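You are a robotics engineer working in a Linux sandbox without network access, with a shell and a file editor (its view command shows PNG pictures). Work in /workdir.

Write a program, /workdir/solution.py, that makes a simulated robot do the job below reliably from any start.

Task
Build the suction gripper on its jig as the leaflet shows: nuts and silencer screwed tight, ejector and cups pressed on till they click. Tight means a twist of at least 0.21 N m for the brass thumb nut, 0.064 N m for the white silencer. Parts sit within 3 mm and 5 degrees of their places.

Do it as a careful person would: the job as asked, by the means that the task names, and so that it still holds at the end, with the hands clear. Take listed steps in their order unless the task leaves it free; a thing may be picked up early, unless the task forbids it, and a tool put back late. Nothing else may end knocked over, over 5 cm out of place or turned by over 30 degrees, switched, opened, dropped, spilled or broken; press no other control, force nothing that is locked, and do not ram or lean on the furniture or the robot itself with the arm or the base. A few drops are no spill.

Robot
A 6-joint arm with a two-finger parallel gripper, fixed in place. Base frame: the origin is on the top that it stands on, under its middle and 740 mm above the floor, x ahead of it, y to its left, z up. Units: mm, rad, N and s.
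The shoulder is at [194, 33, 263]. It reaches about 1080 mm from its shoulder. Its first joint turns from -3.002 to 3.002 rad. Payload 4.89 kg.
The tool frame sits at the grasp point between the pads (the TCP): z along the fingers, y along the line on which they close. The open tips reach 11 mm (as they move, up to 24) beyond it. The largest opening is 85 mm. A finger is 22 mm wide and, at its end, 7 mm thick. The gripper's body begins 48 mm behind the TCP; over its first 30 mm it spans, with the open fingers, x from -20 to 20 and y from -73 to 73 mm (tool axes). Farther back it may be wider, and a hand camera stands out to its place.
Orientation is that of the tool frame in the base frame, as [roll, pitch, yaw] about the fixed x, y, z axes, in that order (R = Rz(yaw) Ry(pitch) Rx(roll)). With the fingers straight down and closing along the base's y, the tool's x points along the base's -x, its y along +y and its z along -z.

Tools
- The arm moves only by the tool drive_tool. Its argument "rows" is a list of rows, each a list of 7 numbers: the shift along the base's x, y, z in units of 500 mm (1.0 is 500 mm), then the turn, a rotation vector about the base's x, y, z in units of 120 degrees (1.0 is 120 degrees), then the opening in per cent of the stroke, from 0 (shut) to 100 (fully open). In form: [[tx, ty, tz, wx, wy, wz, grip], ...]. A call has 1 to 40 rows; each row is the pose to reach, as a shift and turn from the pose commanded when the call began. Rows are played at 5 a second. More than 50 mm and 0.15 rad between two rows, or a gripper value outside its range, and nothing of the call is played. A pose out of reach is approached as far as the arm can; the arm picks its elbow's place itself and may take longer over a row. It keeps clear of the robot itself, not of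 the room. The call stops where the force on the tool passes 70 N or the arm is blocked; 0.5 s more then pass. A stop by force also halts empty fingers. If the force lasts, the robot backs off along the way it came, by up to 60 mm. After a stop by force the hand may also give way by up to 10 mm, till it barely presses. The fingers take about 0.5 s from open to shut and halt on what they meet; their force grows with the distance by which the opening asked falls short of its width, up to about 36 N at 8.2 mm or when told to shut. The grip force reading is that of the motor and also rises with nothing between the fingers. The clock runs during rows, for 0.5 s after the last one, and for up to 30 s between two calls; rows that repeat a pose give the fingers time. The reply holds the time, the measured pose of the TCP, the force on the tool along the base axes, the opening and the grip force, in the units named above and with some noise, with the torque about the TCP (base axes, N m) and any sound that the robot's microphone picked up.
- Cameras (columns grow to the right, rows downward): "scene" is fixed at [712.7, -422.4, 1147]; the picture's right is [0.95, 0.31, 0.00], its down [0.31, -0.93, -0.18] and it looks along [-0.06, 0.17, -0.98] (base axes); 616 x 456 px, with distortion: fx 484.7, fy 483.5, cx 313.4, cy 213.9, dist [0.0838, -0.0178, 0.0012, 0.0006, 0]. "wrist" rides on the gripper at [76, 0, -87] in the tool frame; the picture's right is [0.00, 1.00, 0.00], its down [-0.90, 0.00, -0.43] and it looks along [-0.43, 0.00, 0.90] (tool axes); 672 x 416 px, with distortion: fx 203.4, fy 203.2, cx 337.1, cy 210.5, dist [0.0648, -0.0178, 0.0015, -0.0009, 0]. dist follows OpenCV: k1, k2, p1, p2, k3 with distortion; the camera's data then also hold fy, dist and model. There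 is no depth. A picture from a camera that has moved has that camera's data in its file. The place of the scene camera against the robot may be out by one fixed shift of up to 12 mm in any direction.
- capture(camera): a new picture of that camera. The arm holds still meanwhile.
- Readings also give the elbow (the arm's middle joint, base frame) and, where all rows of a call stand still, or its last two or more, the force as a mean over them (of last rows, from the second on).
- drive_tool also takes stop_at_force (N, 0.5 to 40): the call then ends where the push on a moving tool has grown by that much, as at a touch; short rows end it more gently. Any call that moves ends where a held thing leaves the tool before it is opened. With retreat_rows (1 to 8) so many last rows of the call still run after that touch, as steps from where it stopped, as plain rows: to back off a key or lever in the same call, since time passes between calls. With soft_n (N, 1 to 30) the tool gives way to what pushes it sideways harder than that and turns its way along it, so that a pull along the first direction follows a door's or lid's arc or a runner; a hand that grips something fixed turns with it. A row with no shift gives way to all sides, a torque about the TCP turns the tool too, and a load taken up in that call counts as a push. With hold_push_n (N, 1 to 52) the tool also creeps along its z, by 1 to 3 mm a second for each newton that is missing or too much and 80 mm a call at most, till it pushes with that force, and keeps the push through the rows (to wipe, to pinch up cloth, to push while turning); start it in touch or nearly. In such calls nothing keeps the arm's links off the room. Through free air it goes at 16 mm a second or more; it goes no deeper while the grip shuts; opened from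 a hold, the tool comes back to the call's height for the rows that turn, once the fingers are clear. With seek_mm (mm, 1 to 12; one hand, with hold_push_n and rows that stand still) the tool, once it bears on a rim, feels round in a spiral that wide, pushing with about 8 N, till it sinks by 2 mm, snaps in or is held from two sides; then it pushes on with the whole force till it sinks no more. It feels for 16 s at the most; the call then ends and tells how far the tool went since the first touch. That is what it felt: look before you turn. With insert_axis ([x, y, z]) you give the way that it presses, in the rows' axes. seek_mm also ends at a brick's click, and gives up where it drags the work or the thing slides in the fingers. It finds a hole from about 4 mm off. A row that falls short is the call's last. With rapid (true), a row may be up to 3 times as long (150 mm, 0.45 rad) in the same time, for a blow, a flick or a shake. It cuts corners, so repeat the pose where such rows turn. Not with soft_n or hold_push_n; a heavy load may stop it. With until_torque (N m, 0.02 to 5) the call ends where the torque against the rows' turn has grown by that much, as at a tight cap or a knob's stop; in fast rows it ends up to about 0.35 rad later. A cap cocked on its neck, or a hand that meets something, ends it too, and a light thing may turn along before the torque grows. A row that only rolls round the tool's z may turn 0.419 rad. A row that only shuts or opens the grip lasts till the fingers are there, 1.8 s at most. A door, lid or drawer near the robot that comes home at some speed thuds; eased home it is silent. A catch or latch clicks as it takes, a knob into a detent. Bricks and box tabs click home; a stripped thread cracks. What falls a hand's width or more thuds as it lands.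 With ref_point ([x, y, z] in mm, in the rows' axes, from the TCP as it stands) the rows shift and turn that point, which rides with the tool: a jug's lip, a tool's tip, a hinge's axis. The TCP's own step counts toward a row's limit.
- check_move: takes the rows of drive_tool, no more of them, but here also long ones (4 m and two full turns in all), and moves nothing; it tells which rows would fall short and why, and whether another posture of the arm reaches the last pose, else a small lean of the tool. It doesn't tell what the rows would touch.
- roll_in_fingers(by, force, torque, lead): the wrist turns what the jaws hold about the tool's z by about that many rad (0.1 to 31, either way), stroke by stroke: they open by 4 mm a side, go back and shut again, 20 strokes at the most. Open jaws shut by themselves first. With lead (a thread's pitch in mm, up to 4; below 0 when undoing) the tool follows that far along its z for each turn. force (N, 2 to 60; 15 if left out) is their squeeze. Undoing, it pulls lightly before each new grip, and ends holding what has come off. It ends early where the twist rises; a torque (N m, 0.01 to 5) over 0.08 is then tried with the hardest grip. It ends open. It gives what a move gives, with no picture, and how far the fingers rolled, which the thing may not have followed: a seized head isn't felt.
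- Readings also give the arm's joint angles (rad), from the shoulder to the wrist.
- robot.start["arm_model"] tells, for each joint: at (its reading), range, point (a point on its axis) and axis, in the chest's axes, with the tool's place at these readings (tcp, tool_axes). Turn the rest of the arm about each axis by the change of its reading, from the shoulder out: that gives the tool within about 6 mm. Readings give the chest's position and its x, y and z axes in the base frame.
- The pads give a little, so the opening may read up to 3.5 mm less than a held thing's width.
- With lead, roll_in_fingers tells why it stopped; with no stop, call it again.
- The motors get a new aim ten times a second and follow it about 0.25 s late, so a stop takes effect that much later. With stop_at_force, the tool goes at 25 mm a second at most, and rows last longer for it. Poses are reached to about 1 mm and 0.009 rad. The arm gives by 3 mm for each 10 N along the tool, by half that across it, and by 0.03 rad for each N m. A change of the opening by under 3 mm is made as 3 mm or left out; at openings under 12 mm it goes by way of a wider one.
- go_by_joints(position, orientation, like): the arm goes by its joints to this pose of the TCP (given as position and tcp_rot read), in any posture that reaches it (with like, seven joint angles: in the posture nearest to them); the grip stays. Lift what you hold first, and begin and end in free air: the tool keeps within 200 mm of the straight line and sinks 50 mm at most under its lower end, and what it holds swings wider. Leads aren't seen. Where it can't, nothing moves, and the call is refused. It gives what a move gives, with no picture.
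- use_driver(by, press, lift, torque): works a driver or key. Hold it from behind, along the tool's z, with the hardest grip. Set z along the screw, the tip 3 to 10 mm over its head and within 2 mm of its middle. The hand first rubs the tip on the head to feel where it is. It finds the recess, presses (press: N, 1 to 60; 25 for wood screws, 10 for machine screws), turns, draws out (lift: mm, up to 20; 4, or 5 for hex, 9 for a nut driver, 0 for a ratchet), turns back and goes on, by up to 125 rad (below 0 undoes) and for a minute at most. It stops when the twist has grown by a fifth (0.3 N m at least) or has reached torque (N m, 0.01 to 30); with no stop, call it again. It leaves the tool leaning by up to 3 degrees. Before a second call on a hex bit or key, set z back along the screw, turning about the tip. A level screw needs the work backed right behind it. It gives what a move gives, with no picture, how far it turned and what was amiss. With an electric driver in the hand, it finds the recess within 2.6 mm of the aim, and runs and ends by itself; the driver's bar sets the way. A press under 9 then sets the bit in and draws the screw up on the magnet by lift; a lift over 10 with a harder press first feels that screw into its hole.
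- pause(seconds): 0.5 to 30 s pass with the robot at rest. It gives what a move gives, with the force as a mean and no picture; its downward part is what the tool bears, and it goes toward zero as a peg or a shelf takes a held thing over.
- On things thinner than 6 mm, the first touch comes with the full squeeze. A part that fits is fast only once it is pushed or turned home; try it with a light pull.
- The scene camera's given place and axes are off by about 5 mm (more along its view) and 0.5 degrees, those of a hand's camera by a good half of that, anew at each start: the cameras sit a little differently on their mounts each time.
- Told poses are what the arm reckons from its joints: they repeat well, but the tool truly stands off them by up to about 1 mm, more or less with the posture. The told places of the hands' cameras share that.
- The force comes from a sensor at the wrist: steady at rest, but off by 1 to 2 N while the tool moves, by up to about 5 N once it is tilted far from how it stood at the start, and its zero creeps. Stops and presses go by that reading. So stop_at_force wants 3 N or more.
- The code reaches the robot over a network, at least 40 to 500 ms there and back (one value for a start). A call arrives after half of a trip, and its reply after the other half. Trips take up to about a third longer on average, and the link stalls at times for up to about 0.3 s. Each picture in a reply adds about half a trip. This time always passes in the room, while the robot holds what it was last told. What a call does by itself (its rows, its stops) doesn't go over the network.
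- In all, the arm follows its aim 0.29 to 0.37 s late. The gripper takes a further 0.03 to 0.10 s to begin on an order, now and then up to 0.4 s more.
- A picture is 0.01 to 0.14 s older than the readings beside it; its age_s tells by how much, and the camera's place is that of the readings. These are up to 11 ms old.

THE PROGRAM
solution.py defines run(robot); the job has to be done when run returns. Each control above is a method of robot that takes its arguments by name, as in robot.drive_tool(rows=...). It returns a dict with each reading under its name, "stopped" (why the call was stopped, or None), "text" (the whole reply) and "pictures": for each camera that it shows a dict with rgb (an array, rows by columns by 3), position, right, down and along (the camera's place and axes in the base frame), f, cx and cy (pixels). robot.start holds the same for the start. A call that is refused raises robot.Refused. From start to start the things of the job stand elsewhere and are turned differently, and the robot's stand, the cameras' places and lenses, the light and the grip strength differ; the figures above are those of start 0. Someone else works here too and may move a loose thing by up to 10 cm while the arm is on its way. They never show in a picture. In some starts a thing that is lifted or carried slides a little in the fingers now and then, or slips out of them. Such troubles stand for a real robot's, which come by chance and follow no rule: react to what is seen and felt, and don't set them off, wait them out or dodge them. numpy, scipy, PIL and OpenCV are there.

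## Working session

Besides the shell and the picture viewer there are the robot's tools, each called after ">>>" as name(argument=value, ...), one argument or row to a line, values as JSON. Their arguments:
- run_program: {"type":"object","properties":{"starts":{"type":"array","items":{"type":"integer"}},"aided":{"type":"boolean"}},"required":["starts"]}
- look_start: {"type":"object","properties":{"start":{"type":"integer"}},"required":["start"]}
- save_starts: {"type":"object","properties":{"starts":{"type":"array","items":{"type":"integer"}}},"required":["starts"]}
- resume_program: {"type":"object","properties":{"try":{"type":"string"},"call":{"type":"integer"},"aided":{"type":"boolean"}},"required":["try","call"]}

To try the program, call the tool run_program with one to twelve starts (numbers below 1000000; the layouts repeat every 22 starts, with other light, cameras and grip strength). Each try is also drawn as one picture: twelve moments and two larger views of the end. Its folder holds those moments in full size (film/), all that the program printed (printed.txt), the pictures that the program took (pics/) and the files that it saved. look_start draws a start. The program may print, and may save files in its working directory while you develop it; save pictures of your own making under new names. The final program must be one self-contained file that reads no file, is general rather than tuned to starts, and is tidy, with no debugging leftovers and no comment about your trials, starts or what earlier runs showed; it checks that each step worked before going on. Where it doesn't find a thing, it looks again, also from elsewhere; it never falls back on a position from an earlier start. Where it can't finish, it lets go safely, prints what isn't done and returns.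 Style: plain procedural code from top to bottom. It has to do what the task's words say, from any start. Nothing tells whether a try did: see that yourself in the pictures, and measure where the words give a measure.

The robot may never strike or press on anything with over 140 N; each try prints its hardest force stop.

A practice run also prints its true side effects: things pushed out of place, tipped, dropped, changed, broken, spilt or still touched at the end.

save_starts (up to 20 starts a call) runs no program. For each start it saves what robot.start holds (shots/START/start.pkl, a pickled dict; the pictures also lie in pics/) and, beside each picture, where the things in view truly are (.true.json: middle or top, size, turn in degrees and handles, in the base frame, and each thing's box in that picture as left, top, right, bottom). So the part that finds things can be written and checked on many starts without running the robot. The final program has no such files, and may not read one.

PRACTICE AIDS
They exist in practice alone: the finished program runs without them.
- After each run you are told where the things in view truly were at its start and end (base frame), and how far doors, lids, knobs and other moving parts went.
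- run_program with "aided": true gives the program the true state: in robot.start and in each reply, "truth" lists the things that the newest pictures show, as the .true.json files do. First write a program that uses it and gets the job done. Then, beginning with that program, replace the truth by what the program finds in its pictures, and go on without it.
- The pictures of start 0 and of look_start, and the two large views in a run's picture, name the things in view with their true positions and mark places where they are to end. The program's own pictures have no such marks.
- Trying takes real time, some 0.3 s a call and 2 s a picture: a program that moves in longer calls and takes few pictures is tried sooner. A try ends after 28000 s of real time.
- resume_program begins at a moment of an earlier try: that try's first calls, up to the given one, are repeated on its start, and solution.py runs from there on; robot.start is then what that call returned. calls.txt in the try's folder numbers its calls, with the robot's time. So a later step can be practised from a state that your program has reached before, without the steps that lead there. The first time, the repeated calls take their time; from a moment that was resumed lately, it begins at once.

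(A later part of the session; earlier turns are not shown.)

```bash
cd /workdir && ls && wc -l src/*.py && cat mk.sh && ls runs | tail -15
```

```text
__pycache__
a.txt
bench.py
cal.pkl
cal2.pkl
ck.py
cm.npy
devfoot.py
devlib.py
dv.py
e1.py
e2.py
e3.py
ed.py
geo.py
h4.npy
kin.py
m1.py
m2.py
m3.py
m4.py
m5.py
m6.py
m7.py
m_d2.py
m_d3.py
m_d4.py
m_d5.py
m_d6.py
m_d7.py
m_dbg.py
mall.sh
mk.sh
mkck.py
mock.py
mock0.py
mock_a.txt
mock_b.txt
mont.py
p1.py
p2.py
p3.py
p4.py
pics
runs
sbench.py
shots
sm.sh
solution.py
src
src_old1
src_old2
src_old3
src_old4
src_old5
start0
stuck.pkl
t1.py
t10.py
t11.py
t12.py
t13.py
t14.py
t15.py
t16.py
t2.py
t20.py
t21.py
t22.py
t23.py
t24.py
t25.py
t26.py
t27.py
t28.py
t3.py
t30.py
t31.py
t32.py
t33.py
t34.py
t4.py
t40.py
t41.py
t42.py
t43.py
t44.py
t45.py
t46.py
t47.py
t48.py
t5.py
t6.py
t7.py
t8.py
t9.py
tab.py
tones.pkl
v
x1.py
x10.py
x11.py
x2.py
x3.py
x4.py
x5.py
x6.py
x7.py
x8.py
x9.py
xs.py
  226 src/a_shapes.py
  309 src/b_arm.py
  123 src/c_fit.py
  137 src/d_find.py
  249 src/d_parts.py
  155 src/e_grip.py
  561 src/f_handle.py
 1760 total
#!/bin/bash
# dev build: src + dev harness + experiment
cd /workdir; (for f in src/[a-z]_*.py; do cat $f; echo; echo; done; cat devfoot.py; cat "$@") > solution.py
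034_start93
034_start94
034_start96
034_start97
035_start110
035_start111
035_start112
035_start113
035_start114
035_start115
035_start116
035_start117
035_start119
035_start120
035_start121
```

```bash
cd /workdir && cat src/a_shapes.py src/b_arm.py
```

```text
"""Builds the suction gripper on its jig.

Lengths are in mm and poses are 4x4 matrices. Every part is found by fitting the edges of its shape to
the hand camera's pictures, picked with a grip that is checked against the room, measured again in the
fingers, and then set, pressed or screwed into its place.
"""
import re
from functools import lru_cache
from heapq import heapify, heappop, heappush
from itertools import product, takewhile

import cv2
import numpy as np
from scipy.optimize import least_squares
from scipy.spatial.transform import Rotation

UP = np.array([0.0, 0.0, 1.0])
W = {}  # all that is known about the robot and the bench in this run


# ---------------------------------------------------------------- geometry

def unit(v):
    return np.asarray(v, float) / (np.linalg.norm(v, axis=-1, keepdims=True) + 1e-12)


def turn(vector):
    return Rotation.from_rotvec(vector).as_matrix()


def turn_of(matrix):
    return Rotation.from_matrix(matrix).as_rotvec()


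def frame(origin=(0, 0, 0), axes=None):
    pose = np.eye(4)
    pose[:3, 3] = origin
    if axes is not None:
        pose[:3, :3] = axes
    return pose


def flat(x, y, z=0.0, yaw=0.0):
    return frame((x, y, z), turn(yaw * UP))


def inverse(pose):
    return frame(-pose[:3, :3].T @ pose[:3, 3], pose[:3, :3].T)


def apply(pose, points):
    return np.asarray(points, float) @ pose[:3, :3].T + pose[:3, 3]


def shifted(pose, by):
    return frame(pose[:3, 3] + by, pose[:3, :3])


def turned(pose, vector, pivot):
    spin = turn(vector)
    return frame(pivot + spin @ (pose[:3, 3] - pivot), spin @ pose[:3, :3])


def yaw_of(pose):
    return np.arctan2(pose[1, 0], pose[0, 0])


def tilt_of(pose):
    return angle_between(pose[:3, 2], UP)


def heading(yaw):
    return np.array([np.cos(yaw), np.sin(yaw), 0.0])


def angle_between(a, b):
    return float(np.arccos(np.clip(unit(a) @ unit(b), -1, 1)))


def swing(a, b):
    """The shortest turn that takes direction a to direction b."""
    axis = np.cross(a, b)
    if np.linalg.norm(axis) < 1e-9:
        axis = np.cross(a, [0.6, 0.8, 0.0])
    return unit(axis) * angle_between(a, b)


def tool_axes(yaw, lean=0.0):
    """Fingers down, the camera's side toward yaw; a positive lean points the fingers to that side."""
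    x = np.cos(lean) * heading(yaw) + np.sin(lean) * UP
    z = np.sin(lean) * heading(yaw) - np.cos(lean) * UP
    return np.stack([x, np.cross(z, x), z], 1)


# ---------------------------------------------------------------- shapes

def shape(boxes=(), rounds=(), holes=(), lines=(), step=1.0):
    """Boxes are (x, y, low, high, half x, half y), upright cylinders (x, y, low, high, radius).

    Holes (x, y, z, radius) and lines (from, to) only add edges.
    """
    boxes, rounds = np.array(boxes, float).reshape(-1, 6), np.array(rounds, float).reshape(-1, 5)
    lines, circles = list(lines), list(holes)
    for x, y, low, high, hx, hy in boxes:
        corners = [(x - hx, y - hy), (x + hx, y - hy), (x + hx, y + hy), (x - hx, y + hy)]
        for a, b in zip(corners, corners[1:] + corners[:1]):
            lines += [((*a, low), (*b, low)), ((*a, high), (*b, high)), ((*a, low), (*a, high))]
    for x, y, low, high, r in rounds:
        circles += [(x, y, low, r), (x, y, high, r)] if high - low > 1 else [(x, y, (low + high) / 2, r)]
    points, tangents = [np.zeros((0, 3))], [np.zeros((0, 3))]
    for a, b in np.array(lines, float):
        count = max(1, int(np.linalg.norm(b - a) / step))
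        points.append(a + (b - a) * ((np.arange(count) + 0.5) / count)[:, None])
        tangents.append(np.tile(unit(b - a), (count, 1)))
    for x, y, z, r in circles:
        t = np.linspace(0, 2 * np.pi, max(8, int(2 * np.pi * r / step)), endpoint=False)
        points.append(np.stack([x + r * np.cos(t), y + r * np.sin(t), z + 0 * t], 1))
        tangents.append(np.stack([-np.sin(t), np.cos(t), 0 * t], 1))
    low = np.concatenate([np.c_[boxes[:, :2] - boxes[:, 4:], boxes[:, 2]], np.c_[rounds[:, :2] - rounds[:, 4:], rounds[:, 2]]])
    high = np.concatenate([np.c_[boxes[:, :2] + boxes[:, 4:], boxes[:, 3]], np.c_[rounds[:, :2] + rounds[:, 4:], rounds[:, 3]]])
    return {'boxes': boxes, 'rounds': rounds, 'points': np.concatenate(points), 'tangents': np.concatenate(tangents),
            'step': step, 'middle': (low.min(0) + high.max(0)) / 2, 'half': (high.max(0) - low.min(0)) / 2}


BOTH = (-1, 1)
JIG = shape(boxes=[(0, 0, 0, 10, 125, 105)] + [(78 * s, 0, 10, 40, 34, 20) for s in BOTH],
            rounds=[(0, 0, 10, 40, 31.5)] + [(56 * s, 0, 40, 50, 4) for s in BOTH]
            + [(95 * s, 80 * t, 10, 56, 11) for s in BOTH for t in BOTH]
            + [(55 * s, 88 * t, 10, 13, 5) for s in BOTH for t in BOTH])
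BOARD = shape(boxes=[(0, 0, 0, 8, 135, 110)],
              rounds=[(x, y, 8, 16, 3) for x in (-105, -35, 35, 105) for y in (0, 70)] + [(35, -70, 8, 16, 9.5)])
GRIPPER = shape(boxes=[(0, 0, 40, 108, 34, 22)] + [(95 * s, 0, 40, 86, 25, 100) for s in BOTH],
                rounds=[(95 * s, 80 * t, 70, 125, 20) for s in BOTH for t in BOTH], step=2.0)  # the room it takes once built
STAND = shape(boxes=[(0, -30, 0, 100, 143, 178)], rounds=[(60, 0, 100, 330, 76), (-95, -160, 100, 900, 54)], step=20.0)
LEAFLET = shape(boxes=[(0, 2, 0, 303, 210, 2)])  # its frame stands on the lower edge of the face and leans with it
LEAFLET_ROOM = shape(boxes=[(0, 25, 0, 300, 213, 27)], step=20.0)
LEAFLET_FOOT = shape(boxes=[(0, 100, 0, 12, 210, 100)], step=10.0)
LEAFLET_LEAN = frame((0, 0, 2), turn((-0.525, 0, 0)))
SHAPES = {
    'spine': shape(boxes=[(0, 0, 0, 16, 120, 22)] + [(x * s, 0, 16, 21, 2.6, 22) for x in (76.4, 113.6) for s in BOTH],
                   rounds=[(95 * s, 0, 16, 39, 4) for s in BOTH] + [(21 * s, 0, 16, 26, 4) for s in BOTH],
                   holes=[(56 * s, 0, 16, 4.5) for s in BOTH]),
    'rail': shape(boxes=[(0, 0, 0, 14, 100, 15)],
                  rounds=[(80 * s, 0, 14, 35, 4.9) for s in BOTH] + [(80 * s, 0, 35, 45.5, 3.9) for s in BOTH],
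                  holes=[(0, 0, 14, 4.7)]),
    'ejector': shape(boxes=[(0, 0, 0, 26, 34, 15)], holes=[(0, 0, 26, 5), (-21, 0, 0, 4.3), (21, 0, 0, 4.3)]),
    'nut': shape(rounds=[(0, 0, 0, 5, 9), (0, 0, 5, 16, 14.8)], holes=[(0, 0, 16, 4.2), (0, 0, 0, 4.2)]),
    'silencer': shape(rounds=[(0, 0, 0, 8, 4.6), (0, 0, 8, 32.3, 11), (0, 0, 33.7, 34.2, 9.3)]),
    'sleeve': shape(rounds=[(0, 0, 0, 22, 10.5)], holes=[(0, 0, 22, 5.5), (0, 0, 0, 5.5)]),
    'cup': shape(rounds=[(0, 0, 0, 15, 8.7), (0, 0, 15, 15.5, 16.2), (0, 0, 23.5, 24, 16.2), (0, 0, 32.7, 33.2, 20)],
                 holes=[(0, 0, 0, 4)]),
}
ROUND, LONG = ('nut', 'silencer', 'sleeve', 'cup'), ('spine', 'rail')
COUNTS = {'spine': 1, 'rail': 2, 'nut': 2, 'ejector': 1, 'silencer': 1, 'sleeve': 4, 'cup': 4}


def tip_reach(opening):
    """How far the finger tips stand out beyond the tool's point at this opening."""
    return np.sqrt(57.15 ** 2 - (opening / 2 - 6) ** 2) - 32.8


@lru_cache(maxsize=None)
def hand_shape(opening, with_camera=True):
    tip, pad = tip_reach(opening), opening / 2
    boxes = [(0, 0, -80, -48, 20, 40)] + with_camera * [(80, 0, -118, -90, 18, 14), (50, 0, -126, -104, 20, 7)]
    for s in BOTH:
        outer = max(pad + 31, 66)
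        boxes += [(0, s * (pad + 3.7), tip - 38, tip, 11, 3.7), (0, s * (pad + 10), tip - 46, tip - 5.5, 8, 3.5),
                  (0, s * (pad + 15), tip - 58, tip - 43, 17, 16), (0, s * (outer + 8) / 2, -98, tip - 58, 19.5, (outer - 8) / 2)]
    return shape(boxes, [(0, 0, -200, -78, 38)], step=5.0)


def distance(form, points):
    """The signed distance of points, given in the shape's own frame, from the shape."""
    p = points[..., None, :]
    best = np.full(points.shape[:-1], 1e6)
    for rows in (form['boxes'], form['rounds']):
        if len(rows):
            side = p[..., :2] - rows[:, :2]
            side = np.abs(side) - rows[:, 4:] if rows.shape[1] == 6 else np.linalg.norm(side, axis=-1, keepdims=True) - rows[:, 4:]
            out = np.concatenate([side, np.maximum(rows[:, 2] - p[..., 2], p[..., 2] - rows[:, 3])[..., None]], -1)
            best = np.minimum(best, (np.linalg.norm(np.maximum(out, 0), axis=-1) + np.minimum(out.max(-1), 0)).min(-1))
    return best


def hidden(form, points, eye, grow=-0.2):
    """Whether the shape lies between each point and the eye, all in the shape's own frame."""
    p, d = points[:, None, :], (eye - points)[:, None, :] + 1e-7
    hit = np.zeros(len(points), bool)
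    for rows in (form['boxes'], form['rounds']):
        if not len(rows):
            continue
        a, b = (rows[:, 2] - grow - p[..., 2]) / d[..., 2], (rows[:, 3] + grow - p[..., 2]) / d[..., 2]
        first, last = np.maximum(np.minimum(a, b), 0), np.minimum(np.maximum(a, b), 1)
        side, size = p[..., :2] - rows[:, :2], rows[:, 4:] + grow
        if rows.shape[1] == 6:
            a, b = (-size - side) / d[..., :2], (size - side) / d[..., :2]
            enter, leave = np.minimum(a, b).max(-1), np.maximum(a, b).min(-1)
        else:
            dd = (d[..., :2] ** 2).sum(-1)
            near = -(side * d[..., :2]).sum(-1) / dd
            room = near ** 2 - ((side ** 2).sum(-1) - size[:, 0] ** 2) / dd
            half = np.sign(room) * np.sqrt(np.abs(room))
            enter, leave = near - half, near + half
        hit |= (np.maximum(first, enter) < np.minimum(last, leave)).any(1)
    return hit


def outline(form, eye, spacing):
    """Points and tangents of the edges that the eye sees, about one for each spacing, in the shape's frame."""
    points, tangents = [form['points']], [form['tangents']]
    for x, y, low, high, r in form['rounds']:
        side = np.array([eye[0] - x, eye[1] - y])
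        far = np.linalg.norm(side)
        if far > 1.5 * r and high - low > 1:
            z = np.arange(low + 0.5, high, form['step'])
            for s in BOTH:
                rim = (x, y) + r * heading(np.arctan2(side[1], side[0]) + s * np.arccos(r / far))[:2]
                points.append(np.c_[np.tile(rim, (len(z), 1)), z])
                tangents.append(np.tile(UP, (len(z), 1)))
    every = max(1, int(round(spacing / form['step'])))
    points, tangents = np.concatenate(points)[::every], np.concatenate(tangents)[::every]
    seen = ~hidden(form, points, eye)
    return points[seen], tangents[seen]


# ---------------------------------------------------------------- the arm

SHOULDER = np.array([60.0, 0.0, 263.0])  # where the first two axes cross
AHEAD = np.array([550.0, 0.0, 0.0])  # the middle of the arm's reach
UPPER, FORE, SIDESTEP, WRIST, HAND = 425.0, 392.0, 134.0, 100.0, 242.0
JOINT_LOW = np.array([-2.9, -0.5, 0.07, -1.1, 0.35, -3.0])
JOINT_HIGH = np.array([2.9, 1.9, 2.78, 4.7, 2.8, 3.0])


class Trouble(Exception):
    """A step did not work out."""


class NoRoom(Trouble):
    """The arm can't get to where a step needs it."""


class Missing(Trouble):
    """A thorough search has found nothing."""


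def joints_for(pose):
    """The six joint angles for a pose of the tool, elbow up, or None where it is out of reach."""
    z = pose[:3, 2]
    wrist = pose[:3, 3] - HAND * z - SHOULDER
    out = np.hypot(wrist[0], wrist[1])
    if out < SIDESTEP + 5:
        return None
    base = np.arctan2(wrist[1], wrist[0]) - np.arcsin(SIDESTEP / out)
    ahead, left = heading(base), heading(base + np.pi / 2)
    link = unit(np.cross(z, left))
    reach = wrist - WRIST * link - SIDESTEP * left
    bend = (reach @ reach - UPPER ** 2 - FORE ** 2) / (2 * UPPER * FORE)
    if abs(bend) > 1:
        return None
    elbow = np.arccos(bend)
    lift = np.arctan2(reach @ ahead, reach[2]) - np.arctan2(FORE * np.sin(elbow), UPPER + FORE * bend)
    return np.array([base, lift, elbow, lift + elbow - np.arctan2(-link[2], link @ ahead),
                     np.arccos(z @ left), np.arctan2(pose[:3, 1] @ link, -pose[:3, 0] @ link)])


def in_range(q):
    return q is not None and (q >= JOINT_LOW).all() and (q <= JOINT_HIGH).all()


def arm_at(q):
    """The tool's pose at these joint angles, and balls (centres, radii) that cover the arm."""
    ahead, left = heading(q[0]), heading(q[0] + np.pi / 2)
    elbow = SHOULDER + UPPER * (np.sin(q[1]) * ahead + np.cos(q[1]) * UP)
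    wrist = elbow + FORE * (np.sin(q[1] + q[2]) * ahead + np.cos(q[1] + q[2]) * UP)
    dip = q[1] + q[2] - q[3]
    link = np.cos(dip) * ahead - np.sin(dip) * UP
    z = np.cos(q[4]) * left + np.sin(q[4]) * np.cross(left, link)
    x = -np.cos(q[5]) * link + np.sin(q[5]) * np.cross(link, z)
    neck = wrist + SIDESTEP * left + WRIST * link
    rods = [(SHOULDER + 138 * left, elbow + 138 * left, 76, 16), (elbow + 7 * left, elbow + 150 * left, 70, 5),
            (elbow + 7 * left, wrist + 7 * left, 64, 14), (wrist - 15 * left, wrist + 134 * left, 58, 6),
            (neck - 115 * link, neck, 56, 5), (neck - 20 * z, neck + 60 * z, 52, 3)]
    centres = np.concatenate([np.linspace(a, b, count) for a, b, _, count in rods])
    radii = np.concatenate([np.full(count, r) for _, _, r, count in rods])
    return frame(neck + HAND * z, np.stack([x, np.cross(z, x), z], 1)), centres, radii


def fixtures():
    return [(form, W[name]) for name, form in (('jig', JIG), ('board', BOARD)) if name in W]


def scenery(but=None):
    """The jig, the board and the parts on the bench, as (shape, pose) pairs."""
    return fixtures() + [(SHAPES[t['kind']], t['pose']) for t in W['things'] if t is not but and t is not W['held']]


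def room(but=None):
    leaflet = [(LEAFLET_ROOM, W['leaflet'] @ LEAFLET_LEAN), (LEAFLET_FOOT, W['leaflet'])] if 'leaflet' in W else []
    return scenery(but) + leaflet + [(STAND, np.eye(4))]


def gap(points, others, radii=0.0, enough=25.0):
    """The least distance, up to enough, of balls at these points from the (shape, pose) pairs."""
    radii, best = np.broadcast_to(radii, len(points)), enough
    for form, pose in others:
        local = (points - pose[:3, 3]) @ pose[:3, :3]
        near = (np.abs(local - form['middle']) - form['half']).max(1) - radii < best
        if near.any():
            best = min(best, (distance(form, local[near]) - radii[near]).min())
    return best


def arm_gap(pose, others):
    """The room that the arm's links have at this pose of the tool; very little where it is out of reach."""
    q = joints_for(pose)
    if not in_range(q):
        return -1000.0
    _, centres, radii = arm_at(q)
    return min(gap(centres, [other for other in others if other[0] is not STAND], radii, 40.0),
               gap(centres[21:], [(STAND, np.eye(4))], 44.0, 40.0), (centres[:, 2] - radii).min())


def hand_points(opening):
    """Points on the hand and on what it holds, in the tool's frame."""
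    points = hand_shape(opening)['points']
    if W['held'] is not None:
        points = np.concatenate([points, apply(W['in_hand'], SHAPES[W['held']['kind']]['points'][::4])])
    return points


def cheapest(options, extra, check=None):
    """Of the (cost, choice) pairs, the choice with the least cost plus extra(choice) that passes the check, or None."""
    queue, refusals = [(cost, True, number) for number, (cost, _) in enumerate(options)], 0
    heapify(queue)
    while queue and queue[0][0] < np.inf and refusals < 30:
        cost, partial, number = heappop(queue)
        choice = options[number][1]
        if partial:
            heappush(queue, (cost + extra(choice), False, number))
        elif check is None or check(choice):
            return choice
        else:
            refusals += 1
    return None


# ---------------------------------------------------------------- moving

def note_reply(reply):
    W['reply'] = reply
    W['tool'] = frame(reply['position'], Rotation.from_euler('xyz', reply['tcp_rot']).as_matrix())
    W['opening'] = float(np.clip(reply['grip_width'], 0, 85))
    W['heard'] += str(reply.get('heard', ''))
    return reply


def holding():
    return W['opening'] > 8 and W['reply']['finger_force'] > 3


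def rows_for(poses, opening):
    """The poses as shifts and turns from the pose last told. The turns grow on beyond half a turn."""
    rows, last = [], np.zeros(3)
    for pose in poses:
        spin = turn_of(pose[:3, :3] @ W['aim'][:3, :3].T)
        last = min((spin, spin - 2 * np.pi * unit(spin)), key=lambda other: np.linalg.norm(other - last))
        rows.append([*(pose[:3, 3] - W['aim'][:3, 3]) / 500, *last / np.radians(120), np.clip(opening / 0.85, 0, 100)])
    return np.array(rows).tolist()


def falls_short(poses, opening):
    """Asks the robot which of these poses it would not get to, and gives how far each is from the end of the list."""
    rows = rows_for(poses, opening)[::-1 - len(poses) // 41][::-1]
    try:
        short = re.search(r'fall short: row ([\d, ]+)', W['robot'].check_move(rows=rows)['text'])
    except W['robot'].Refused:
        return []
    return [len(rows) - int(number) for number in re.findall(r'\d+', short[1])] if short else []


def drive(poses, **options):
    """Plays the poses as rows and tells why they were cut short, if they were. W['aim'] is the pose last told."""
    while poses:
        rows = list(takewhile(lambda row: np.linalg.norm(row[3:6]) < 1.24, rows_for(poses[:40], W['grip'])))
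        last, poses = poses[len(rows) - 1], poses[len(rows):]
        reply = note_reply(W['robot'].drive_tool(rows=rows, **options))
        stopped = reply['stopped'] or ('out of reach' in reply['text'] and 'out of reach') or None
        off = inverse(last) @ W['tool']
        astray = np.abs(off[:3, 3]).max() > 1.5 or np.abs(turn_of(off[:3, :3])).max() > 0.014
        W['aim'] = W['tool'] if stopped or (astray and np.linalg.norm(reply['force']) < 3) else last
        if W['held'] is not None and (not holding() or 'left the tool' in str(stopped)):
            raise Trouble(f"the {W['held']['kind']} has left the fingers")
        if stopped:
            return stopped
    return None


def straight(start, end, step=45.0):
    shift, spin = end[:3, 3] - start[:3, 3], turn_of(end[:3, :3] @ start[:3, :3].T)
    count = int(np.ceil(max(np.linalg.norm(shift) / step, np.linalg.norm(spin) / 0.13, 1)))
    return [frame(start[:3, 3] + shift * k / count, turn(spin * k / count) @ start[:3, :3]) for k in range(1, count + 1)]


def move(goal, step=45.0, **options):
    return drive(straight(W['aim'], goal, step), **options)


def lift(by, step=20.0, **options):
    return move(shifted(W['aim'], by * UP), step, **options)


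def set_grip(opening):
    W['grip'] = opening
    if drive([W['aim']] * 3):
        drive([W['aim']] * 4)


def settle(goal):
    """Goes to a pose nearby and trims off what the motors' coarse steps leave."""
    move(goal)
    for _ in range(3):
        off, spin = goal[:3, 3] - W['tool'][:3, 3], turn_of(goal[:3, :3] @ W['tool'][:3, :3].T)
        if np.linalg.norm(off[:2]) < 0.55 and abs(off[2]) < 1 and np.abs(spin).max() < 0.0065:
            break
        move(shifted(turned(W['aim'], 0.7 * spin, W['aim'][:3, 3]), 0.7 * off))


def swept(start, end):
    """Rows from one pose to another with all joints turning evenly."""
    a, b = joints_for(start), joints_for(end)
    fine = [arm_at(q)[0] for q in np.linspace(a, b, 3 + int(np.abs(b - a).max() / 0.015))]
    rows = [start]
    for last, pose in zip(fine, fine[1:]):
        step = inverse(rows[-1]) @ pose
        if np.linalg.norm(step[:3, 3]) > 47 or np.trace(step[:3, :3]) < 1 + 2 * np.cos(0.14):
            rows.append(last)
    return rows[1:] + [end]


def raised(pose, height, radius=0):
    """The pose lifted to that height and pushed out to that radius at least, or as near to this as the arm gets."""
    outward = (pose[:3, 3] - SHOULDER) * (1, 1, 0)
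    high = shifted(pose, max(0, height - pose[2, 3]) * UP + max(0, radius - np.linalg.norm(outward)) * unit(outward))
    for by in (0, -15, 15, -30, 30, -60, 60, -100, 100, -150):
        if in_range(joints_for(shifted(high, by * unit(outward)))):
            return shifted(high, by * unit(outward))
    return pose


def route(start, goal, opening):
    """Rows that lead clear of everything known: up, across and down, as low as that can be done."""
    points, others, best, chosen = hand_points(opening), room(), 1.0, None
    if joints_for(start) is None or joints_for(goal) is None:
        return straight(start, goal) if np.linalg.norm(start[:3, 3] - goal[:3, 3]) < 30 else None

    def space(pose):
        hand, reach = apply(pose, points), arm_gap(pose, others)
        return min(gap(hand, others, enough=12.0), hand[:, 2].min() - 38, 12.0 if reach == -1000 else reach + 4)

    ends = [(pose[:3, 3], 12 - space(pose)) for pose in (start, goal)]
    for radius, height in product((0, 400, 500), (0, 100, 130, 160, 200, 260, 330, 400)):
        a, b = raised(start, height, radius), raised(goal, height, radius)
        rows, least = straight(start, a) + swept(a, b) + straight(b, goal), 12.0
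        for pose in (p for one, two in zip([start] + rows, rows) for p in straight(one, two, 25.0)):
            excused = max(0, *(lack - 0.15 * np.linalg.norm(pose[:3, 3] - end) for end, lack in ends))
            least = min(least, space(pose) + excused)
            if least <= best + 1:
                break
        else:
            if start is W['aim'] and falls_short(rows, opening):
                chosen = chosen or rows
            else:
                best, chosen = least, rows
        if best >= 11:
            break
    return chosen


def within_reach(tool, opening):
    """Whether the robot is ready to come down to this pose from above."""
    if joints_for(W['aim']) is None:
        return True
    above = raised(tool, tool[2, 3] + 100)
    return min(falls_short(swept(W['aim'], above)[::-2][::-1] + straight(above, tool, 50.0), opening), default=9) > 1


def travel(goal, opening=None):
    """Takes the tool to a pose in free air; empty fingers go to the given opening on the way."""
    rows = route(W['aim'], goal, max(W['opening'], opening or 0))
    if rows is None:
        raise NoRoom('there is no clear way for the arm')
    if opening is not None and W['held'] is None:
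        W['grip'] = opening
    stopped = drive(rows)
    if stopped and np.linalg.norm(W['tool'][:3, 3] - goal[:3, 3]) > 4:
        raise (NoRoom if 'blocked' in stopped else Trouble)('the arm was stopped on its way: ' + stopped)
    if W['aim'] is not rows[-1]:
        move(goal)


def look():
    """A picture from the hand camera, once the arm is at rest. The force that it then reads counts as none."""
    drive([W['aim']])
    W['free'] = np.array(W['reply']['force'])
    return make_view(W['robot'].capture(camera='wrist')['pictures']['wrist'], W['tool'], W['opening'])


def look_at(point, distance, earlier=(), side=UP):
    """A picture of the point from about that far off, roughly from the given side but not as in the earlier views."""
    others, here, options = room(), joints_for(W['aim']), []
    for farther, lean, yaw in product((1, 1.35, 1.8), (0, -0.3, 0.3, -0.6, 0.6), np.arange(24) * np.pi / 12):
        axes = tool_axes(yaw, lean)
        sight = axes @ W['mount'][:3, 2]
        tool = frame(point - farther * distance * sight - axes @ W['mount'][:3, 3], axes)
        q = joints_for(tool)
        if in_range(q):
            alike = sum(max(0, 0.65 - angle_between(sight, point - camera(view)[:3, 3])) for view in earlier)
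            effort = np.abs(q - here) @ (1, 1, 1, 0.5, 0.5, 0.3) if here is not None else 0
            askew = max(0, angle_between(-sight, side) - 0.7)
            options.append((effort + 3 * abs(lean) + 8 * (alike + 2 * askew + farther - 1), tool))

    def hindrance(tool):
        eye, mark = (tool @ W['mount'])[:3, 3], np.r_[point[:2], max(point[2], 12)]
        blind = any(hidden(form, apply(inverse(pose), [mark]), apply(inverse(pose), eye))[0]
                    for form, pose in others if gap(mark[None], [(form, pose)]) > 8)
        clear = arm_gap(tool, others) > 12 and gap(apply(tool, hand_points(85)), others) > 15
        return 6 * blind if clear and route(W['aim'], tool, 85) else np.inf

    tool = cheapest(options, hindrance, lambda tool: within_reach(tool, 85))
    if tool is None:
        raise NoRoom('there is no place to look from')
    travel(tool, 85)
    return look()
```

```bash
cd /workdir && cat src/c_fit.py src/d_find.py
```

```text
# ---------------------------------------------------------------- pictures and edge fitting

def make_view(picture, tool=None, opening=85.0):
    """A picture with its camera; with the tool's pose given, it is one of the hand camera."""
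    axes = np.stack([picture['right'], picture['down'], picture['along']], 1)
    rgb = np.asarray(picture['rgb'], np.float32)
    return {'image': cv2.GaussianBlur(rgb, (0, 0), 0.7), 'told': frame(picture['position'], turn(turn_of(axes))),
            'focal': np.array([picture['f'], picture.get('fy', picture['f'])]),
            'centre': np.array([picture['cx'], picture['cy']]), 'dist': np.array(picture.get('dist', np.zeros(5)), float),
            'tool': tool, 'hand': None if tool is None else hand_shape(opening, False)}


def camera(view):
    return view['told'] if view['tool'] is None else view['told'] @ W['eye']


def project(view, points):
    c = apply(inverse(camera(view)), points)
    xy = np.clip(c[..., :2] / np.maximum(c[..., 2:], 1e-3), -2.0, 2.0)
    x, y = xy[..., 0], xy[..., 1]
    k1, k2, p1, p2, k3 = view['dist']
    r = np.minimum(x * x + y * y, 3.6)
    gain = 1 + r * (k1 + r * (k2 + r * k3))
    pixels = np.stack([x * gain + 2 * p1 * x * y + p2 * (r + 2 * x * x), y * gain + p1 * (r + 2 * y * y) + 2 * p2 * x * y], -1)
    return np.where((c[..., 2:] > 20) & (r[..., None] < 3.6), pixels * view['focal'] + view['centre'], -99.0)


def rays(view, pixels):
    bent = (np.asarray(pixels, float) - view['centre']) / view['focal']
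    k1, k2, p1, p2, k3 = view['dist']
    x, y = bent[..., 0], bent[..., 1]
    for _ in range(8):
        r = np.minimum(x * x + y * y, 3.6)
        gain = 1 + r * (k1 + r * (k2 + r * k3))
        x, y = ((bent[..., 0] - 2 * p1 * x * y - p2 * (r + 2 * x * x)) / gain,
                (bent[..., 1] - p1 * (r + 2 * y * y) - 2 * p2 * x * y) / gain)
    return unit(np.stack([x, y, np.ones_like(x)], -1) @ camera(view)[:3, :3].T)


def at_height(view, pixels, z):
    eye, d = camera(view)[:3, 3], rays(view, pixels)
    return eye + d * ((z - eye[2]) / np.minimum(d[..., 2:], -1e-3))


def in_picture(view, pixels, margin=3):
    rows, columns = view['image'].shape[:2]
    return (pixels >= margin).all(-1) & (pixels < (columns - 1 - margin, rows - 1 - margin)).all(-1)


def covered(view, points, others=()):
    """Whether the hand or one of the other (shape, pose) pairs hides each point."""
    eye = camera(view)[:3, 3]
    out = np.zeros(len(points), bool)
    for form, pose in list(others) + ([] if view['tool'] is None else [(view['hand'], view['tool'])]):
        back = inverse(pose)
        out |= hidden(form, apply(back, points), apply(back, eye), 0.8 if form is view['hand'] else -0.5)
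    return out


def seen_edges(form, pose, view, others=(), pixels_apart=2.0):
    """The shape's visible edge points: in the base frame, in the picture, and their normals there."""
    eye = apply(inverse(pose), camera(view)[:3, 3])
    spacing = pixels_apart * np.linalg.norm(eye - form['middle']) / view['focal'][0]
    points, tangents = outline(form, eye, spacing)
    ahead, points = apply(pose, points + 0.2 * tangents), apply(pose, points)
    pixels = project(view, points)
    along = unit(project(view, ahead) - pixels)
    keep = in_picture(view, pixels) & ~covered(view, points, others)
    return points[keep], pixels[keep], np.stack([-along[keep, 1], along[keep, 0]], 1)


def sample(image, pixels):
    maps = np.ascontiguousarray(pixels, np.float32)
    return cv2.remap(image, maps, None, cv2.INTER_LINEAR, borderMode=cv2.BORDER_REPLICATE)


def find_edges(view, pixels, normals, spread):
    """For each point the offset along its normal to the likeliest edge, and that edge's strength from 0 to 1."""
    offsets = np.arange(-np.ceil(2 * spread) - 1.5, np.ceil(2 * spread) + 1.6, 0.5)
    line = pixels[:, None] + offsets[:, None] * normals[:, None]
    aside = np.stack([-normals[:, 1], normals[:, 0]], 1)[:, None]
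    colour = sum(sample(view['image'], line + k * aside) for k in (-1, 0, 1)) / 3
    slope = np.linalg.norm(colour[:, 2:] - colour[:, :-2], axis=2)
    left, mid, right = slope[:, :-2], slope[:, 1:-1], slope[:, 2:]
    strength = np.where((mid >= left) & (mid > right), mid ** 2 / (mid ** 2 + 6.0 ** 2), 0)
    best = np.argmax(strength * (1 + 0.1 * np.log1p(mid)) * np.exp(-0.5 * (offsets[2:-2] / (spread + 0.5)) ** 2), 1)
    pick = np.arange(len(pixels)), best
    fine = 0.25 * (left[pick] - right[pick]) / np.minimum(left[pick] - 2 * mid[pick] + right[pick], -1e-6)
    return offsets[2:-2][best] + np.clip(fine, -0.3, 0.3), strength[pick]


def edge_terms(form, pose, view, others, spread):
    """Edge points, their pixel offsets, weights, and how many pixels each moves for a mm along each base axis."""
    points, pixels, normals = seen_edges(form, pose, view, others)
    if not len(points):
        return points, np.zeros(0), np.zeros(0), points
    offset, strength = find_edges(view, pixels, normals, spread)
    rate = np.stack([((project(view, points + 0.1 * e) - pixels) * normals).sum(1) / 0.1 for e in np.eye(3)], 1)
    return points, offset, strength / (1 + (offset / spread) ** 2) ** 2, np.clip(rate, -10, 10)


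LYING = (50, 50, 0.3, 0.002, 0.002, 1)  # how freely a fit may shift and turn a thing: along, then about x, y, z
STANDING = (50, 50, 0.3, 0.002, 0.002, 0.002)
LOOSE = (30, 30, 30, 0.6, 0.6, 0.6)
COARSE, FINE = (4, 4, 3, 2, 2, 1.3, 1, 0.8, 0.8), (2, 1.5, 1, 0.8, 0.8)


def fit(form, pose, views, freedom, others=(), spreads=COARSE, axes=np.eye(3)):
    """Draws the shape's edges onto those of the pictures. Gives the pose and the share of edges that match."""
    total, share = np.zeros(6), 0.0
    for spread in spreads:
        pivot = apply(pose, form['middle'])
        points, offset, weight, rate = map(np.concatenate, zip(*[edge_terms(form, pose, v, others, spread) for v in views]))
        if len(points) < 10:
            return pose, 0.0
        share = float(weight.mean())
        rows = np.c_[rate @ axes, np.cross(points - pivot, rate) @ axes]
        weight = weight / max(spread, 1.0) ** 2
        stiff = 1 / np.square(freedom)
        step = np.linalg.solve(rows.T @ (rows * weight[:, None]) + np.diag(stiff), rows.T @ (weight * offset) - stiff * total)
        total += step
        pose = shifted(turned(pose, axes @ step[3:], pivot), axes @ step[:3])
    return pose, share
# ---------------------------------------------------------------- colours

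def ramp(values, none, full):
    return np.clip((values - none) / (full - none), 0, 1)


def filled(layer):
    outlines, _ = cv2.findContours(np.uint8(layer > 0.5), cv2.RETR_EXTERNAL, cv2.CHAIN_APPROX_SIMPLE)
    return np.maximum(layer, cv2.drawContours(np.zeros_like(layer), outlines, -1, 1, cv2.FILLED))


def layers(view):
    """Per pixel: lightness and warmth against the bench's tone, and how well the colour suits each thing."""
    if view.get('tone') is not W['tone']:
        red, green, blue = np.moveaxis(np.log(view['image'] + 10) - W['tone'], 2, 0).astype(np.float32)
        light, warm, yellow = (red + green + blue) / 3, red - blue, green - (red + blue) / 2
        grey = ramp(warm, -0.04, -0.11) * ramp(warm, -0.42, -0.32)
        glare = ramp(view['image'].max(2), 240, 250) * ramp(light, 0.12, 0.22) * ramp(abs(yellow), 0.1, 0.06)
        gold = ramp(yellow, 0.07, 0.14)
        gold = filled(np.maximum(gold, glare * cv2.dilate(gold, np.ones((31, 31)))))
        view['tone'], view['layers'] = W['tone'], {
            'light': light, 'jig': ramp(warm, -0.05, -0.45) * ramp(warm, -1.0, -0.75), 'nut': gold, 'sleeve': gold, 'cup': ramp(warm, -0.65, -0.9),
            'bench': ramp(abs(warm), 0.1, 0.06) * ramp(abs(yellow), 0.05, 0.03) * ramp(light, -0.8, -0.55),
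            'board': ramp(warm, 0.15, 0.28) * ramp(abs(yellow - 0.03), 0.1, 0.06),
            'ejector': ramp(yellow, -0.05, -0.14) * ramp(warm, 0.05, 0.25),
            'rail': np.maximum(grey * ramp(light, -0.1, -0.35), ramp(light, -0.75, -1.05) * ramp(abs(warm), 0.45, 0.3)),
            'spine': np.maximum(grey * ramp(light, -0.8, -0.45), glare),
            'silencer': np.maximum(grey * ramp(light, -0.45, -0.1), glare)}
    return view['layers']


def note_bench_tone(views):
    """Takes the bench's colour from a ring close around the jig."""
    ring = apply(W['jig'], [(x, y, 0) for x in range(-160, 161, 10) for y in range(-130, 131, 10) if abs(x) > 135 or abs(y) > 115])
    ring = ring[[gap(point[None] + UP, room()) > 3 for point in ring]]
    tones = [sample(v['image'], project(v, ring)[None])[0][in_picture(v, project(v, ring)) & ~covered(v, ring, room())] for v in views]
    tones = np.log(np.concatenate(tones) + 10)
    light = tones.mean(1, keepdims=True)
    W['tone'] = np.percentile(light, 65) + np.median(tones - light, 0)


def clear_sight(view, others, height=11.0):
    """1 for the pixels that see down to that height, 0 where the hand or one of these stands in the way."""
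    rows, columns = view['image'].shape[:2]
    pixels = np.stack(np.meshgrid(np.arange(1.5, columns, 4), np.arange(1.5, rows, 4)), -1)
    blind = covered(view, at_height(view, pixels.reshape(-1, 2), height), others).reshape(pixels.shape[:2])
    return cv2.erode(cv2.resize(1 - np.float32(blind), (columns, rows)).round(), np.ones((5, 5)))


# ---------------------------------------------------------------- finding the jig, the board and the leaflet

def top_marks(form, values, step):
    """Points on the shape's top and on the bench around it, each with the value that goes with its height."""
    x, y = [np.arange(step / 2 - reach, reach, step) for reach in step * np.ceil((form['half'][:2] + 20) / step)]
    points = np.stack(np.broadcast_arrays(x[:, None], y, 0.0), -1).reshape(-1, 3)
    expected = np.zeros(len(points))
    for height, value in values:
        inside = distance(form, points * (1, 1, 0) + (height - 0.5) * UP) < 0
        points[inside, 2], expected[inside] = height, value
    return points, expected


def jig_marks(step):
    return (*top_marks(JIG, ((10, 1.0), (40, 0.45), (56, 0.25)), step), 'jig')


def leaflet_marks():
    """Points on the lowest row of the leaflet's pictures and on the bench before it, with their lightness."""
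    x, z = [a.ravel() for a in np.meshgrid(np.arange(-204.0, 205, 12), np.arange(-30.0, 100, 12))]
    dark = (z > 17) & (z < 84) & (abs(x - 99) < 40) | (np.hypot((x + 100) / 40, (z - 46) / 24) < 1)
    return np.where(z[:, None] > 0, apply(LEAFLET_LEAN, np.c_[x, 0 * x, z]), np.c_[x, z, 0 * x]), np.where(dark, -1.0, 0.1 * (z > 0)), 'light'


def likeness(view, marks, places, blur):
    """How well the picture correlates with the marks (points, values, layer) at each place (x, y, yaw)."""
    points, expected, layer = marks
    image, scores = cv2.GaussianBlur(layers(view)[layer], (0, 0), blur), []
    sight = cv2.GaussianBlur(clear_sight(view, ()), (0, 0), blur) ** 4
    for chunk in np.array_split(places, 1 + len(places) // 500):
        spun = (points[:, 0] + 1j * points[:, 1]) * np.exp(1j * chunk[:, 2:]) + chunk[:, :1] + 1j * chunk[:, 1:2]
        pixels = project(view, np.stack(np.broadcast_arrays(spun.real, spun.imag, points[:, 2]), -1))
        seen = in_picture(view, pixels) * sample(sight, pixels) + 1e-6
        a, b = [c - (seen * c).sum(1, keepdims=True) / seen.sum(1, keepdims=True) for c in (sample(image, pixels), expected)]
        spread = ((seen * a * a).mean(1) + 0.1 * expected.var()) * expected.var()
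        scores.append((seen * a * b).mean(1) / np.sqrt(spread))
    return np.concatenate(scores)


def search(views, marks, around, reach, step):
    """The best pose for the marks and its score, within reach (x, y, yaw) of a pose, coarse to fine."""
    best, score = around, 0.0
    for _ in range(3):
        grid = np.stack(np.meshgrid(*[np.arange(-r, r + s / 2, s) for r, s in zip(reach, step)]), -1).reshape(-1, 3)
        places = np.c_[apply(best, grid * (1, 1, 0))[:, :2], yaw_of(best) + grid[:, 2]]
        blurs = [max(0.4 * step[0], 4.0) * v['focal'][0] / np.linalg.norm(camera(v)[:3, 3] - best[:3, 3]) for v in views]
        scores = np.array([likeness(v, marks, places, blur) for v, blur in zip(views, blurs)])
        pick = np.argmax((np.maximum(scores, 0) ** 2).sum(0))
        best, score = flat(places[pick, 0], places[pick, 1], 0, places[pick, 2]), scores[:, pick].max()
        reach, step = np.multiply(step, 4 / 3), np.divide(step, 3)
    return best, score


def find_jig(views):
    return search(views, jig_marks(26), frame(AHEAD), (550, 800, np.pi / 2), (25, 25, 0.3))


def find_board(views):
    """The board lies beside one short side of the jig."""
    marks = (*top_marks(BOARD, ((8, 1.0),), 20), 'board')
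    return max((search(views, marks, W['jig'] @ flat(0, 0, 0, yaw) @ flat(340, 0), (100, 160, 0.3), (20, 20, 0.15))
                for yaw in (0, np.pi)), key=lambda found: found[1])


def find_leaflet(views):
    """The leaflet stands behind one long side of the jig and faces it."""
    return max((search(views, leaflet_marks(), W['jig'] @ flat(0, 0, 0, yaw) @ flat(0, 220), (240, 105, 0.3), (15, 15, 0.1))
                for yaw in (0, np.pi)), key=lambda found: found[1])


def calibrate(views):
    """Finds the jig's pose and, with it, how the hand camera truly sits on its mount. Says whether the views agree."""
    jig, sightings = W['jig'], []
    for view in views:
        pose, share = fit(JIG, jig, [view], (10, 10, 10, 0.03, 0.03, 0.1))
        if share < 0.55 and len(seen_edges(JIG, jig, view)[0]) > 150:
            pose, _ = search([view], jig_marks(10), jig, (32, 32, 0.12), (8, 8, 0.06))
            pose, share = fit(JIG, pose, [view], (10, 10, 10, 0.03, 0.03, 0.1), spreads=(8, 8, 6, 5) + COARSE + FINE)
        points, pixels, _ = seen_edges(JIG, pose, view, pixels_apart=8)
        if share > 0.5 and len(points) > 35:
            sightings.append((view, apply(inverse(pose), points), pixels))

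    def misfit(x):
        W['jig'], W['eye'] = jig @ flat(x[0], x[1], 0, x[2] / 100), frame(x[3:6], turn(x[6:] / 100))
        return np.concatenate([(project(v, apply(W['jig'], p)) - u).ravel() for v, p, u in sightings] + [x[3:6] / 3, x[6:]])

    rest = misfit(least_squares(misfit, np.zeros(9), loss='soft_l1').x)
    return len(sightings) > 2 and np.abs(rest).mean() < 0.5
```

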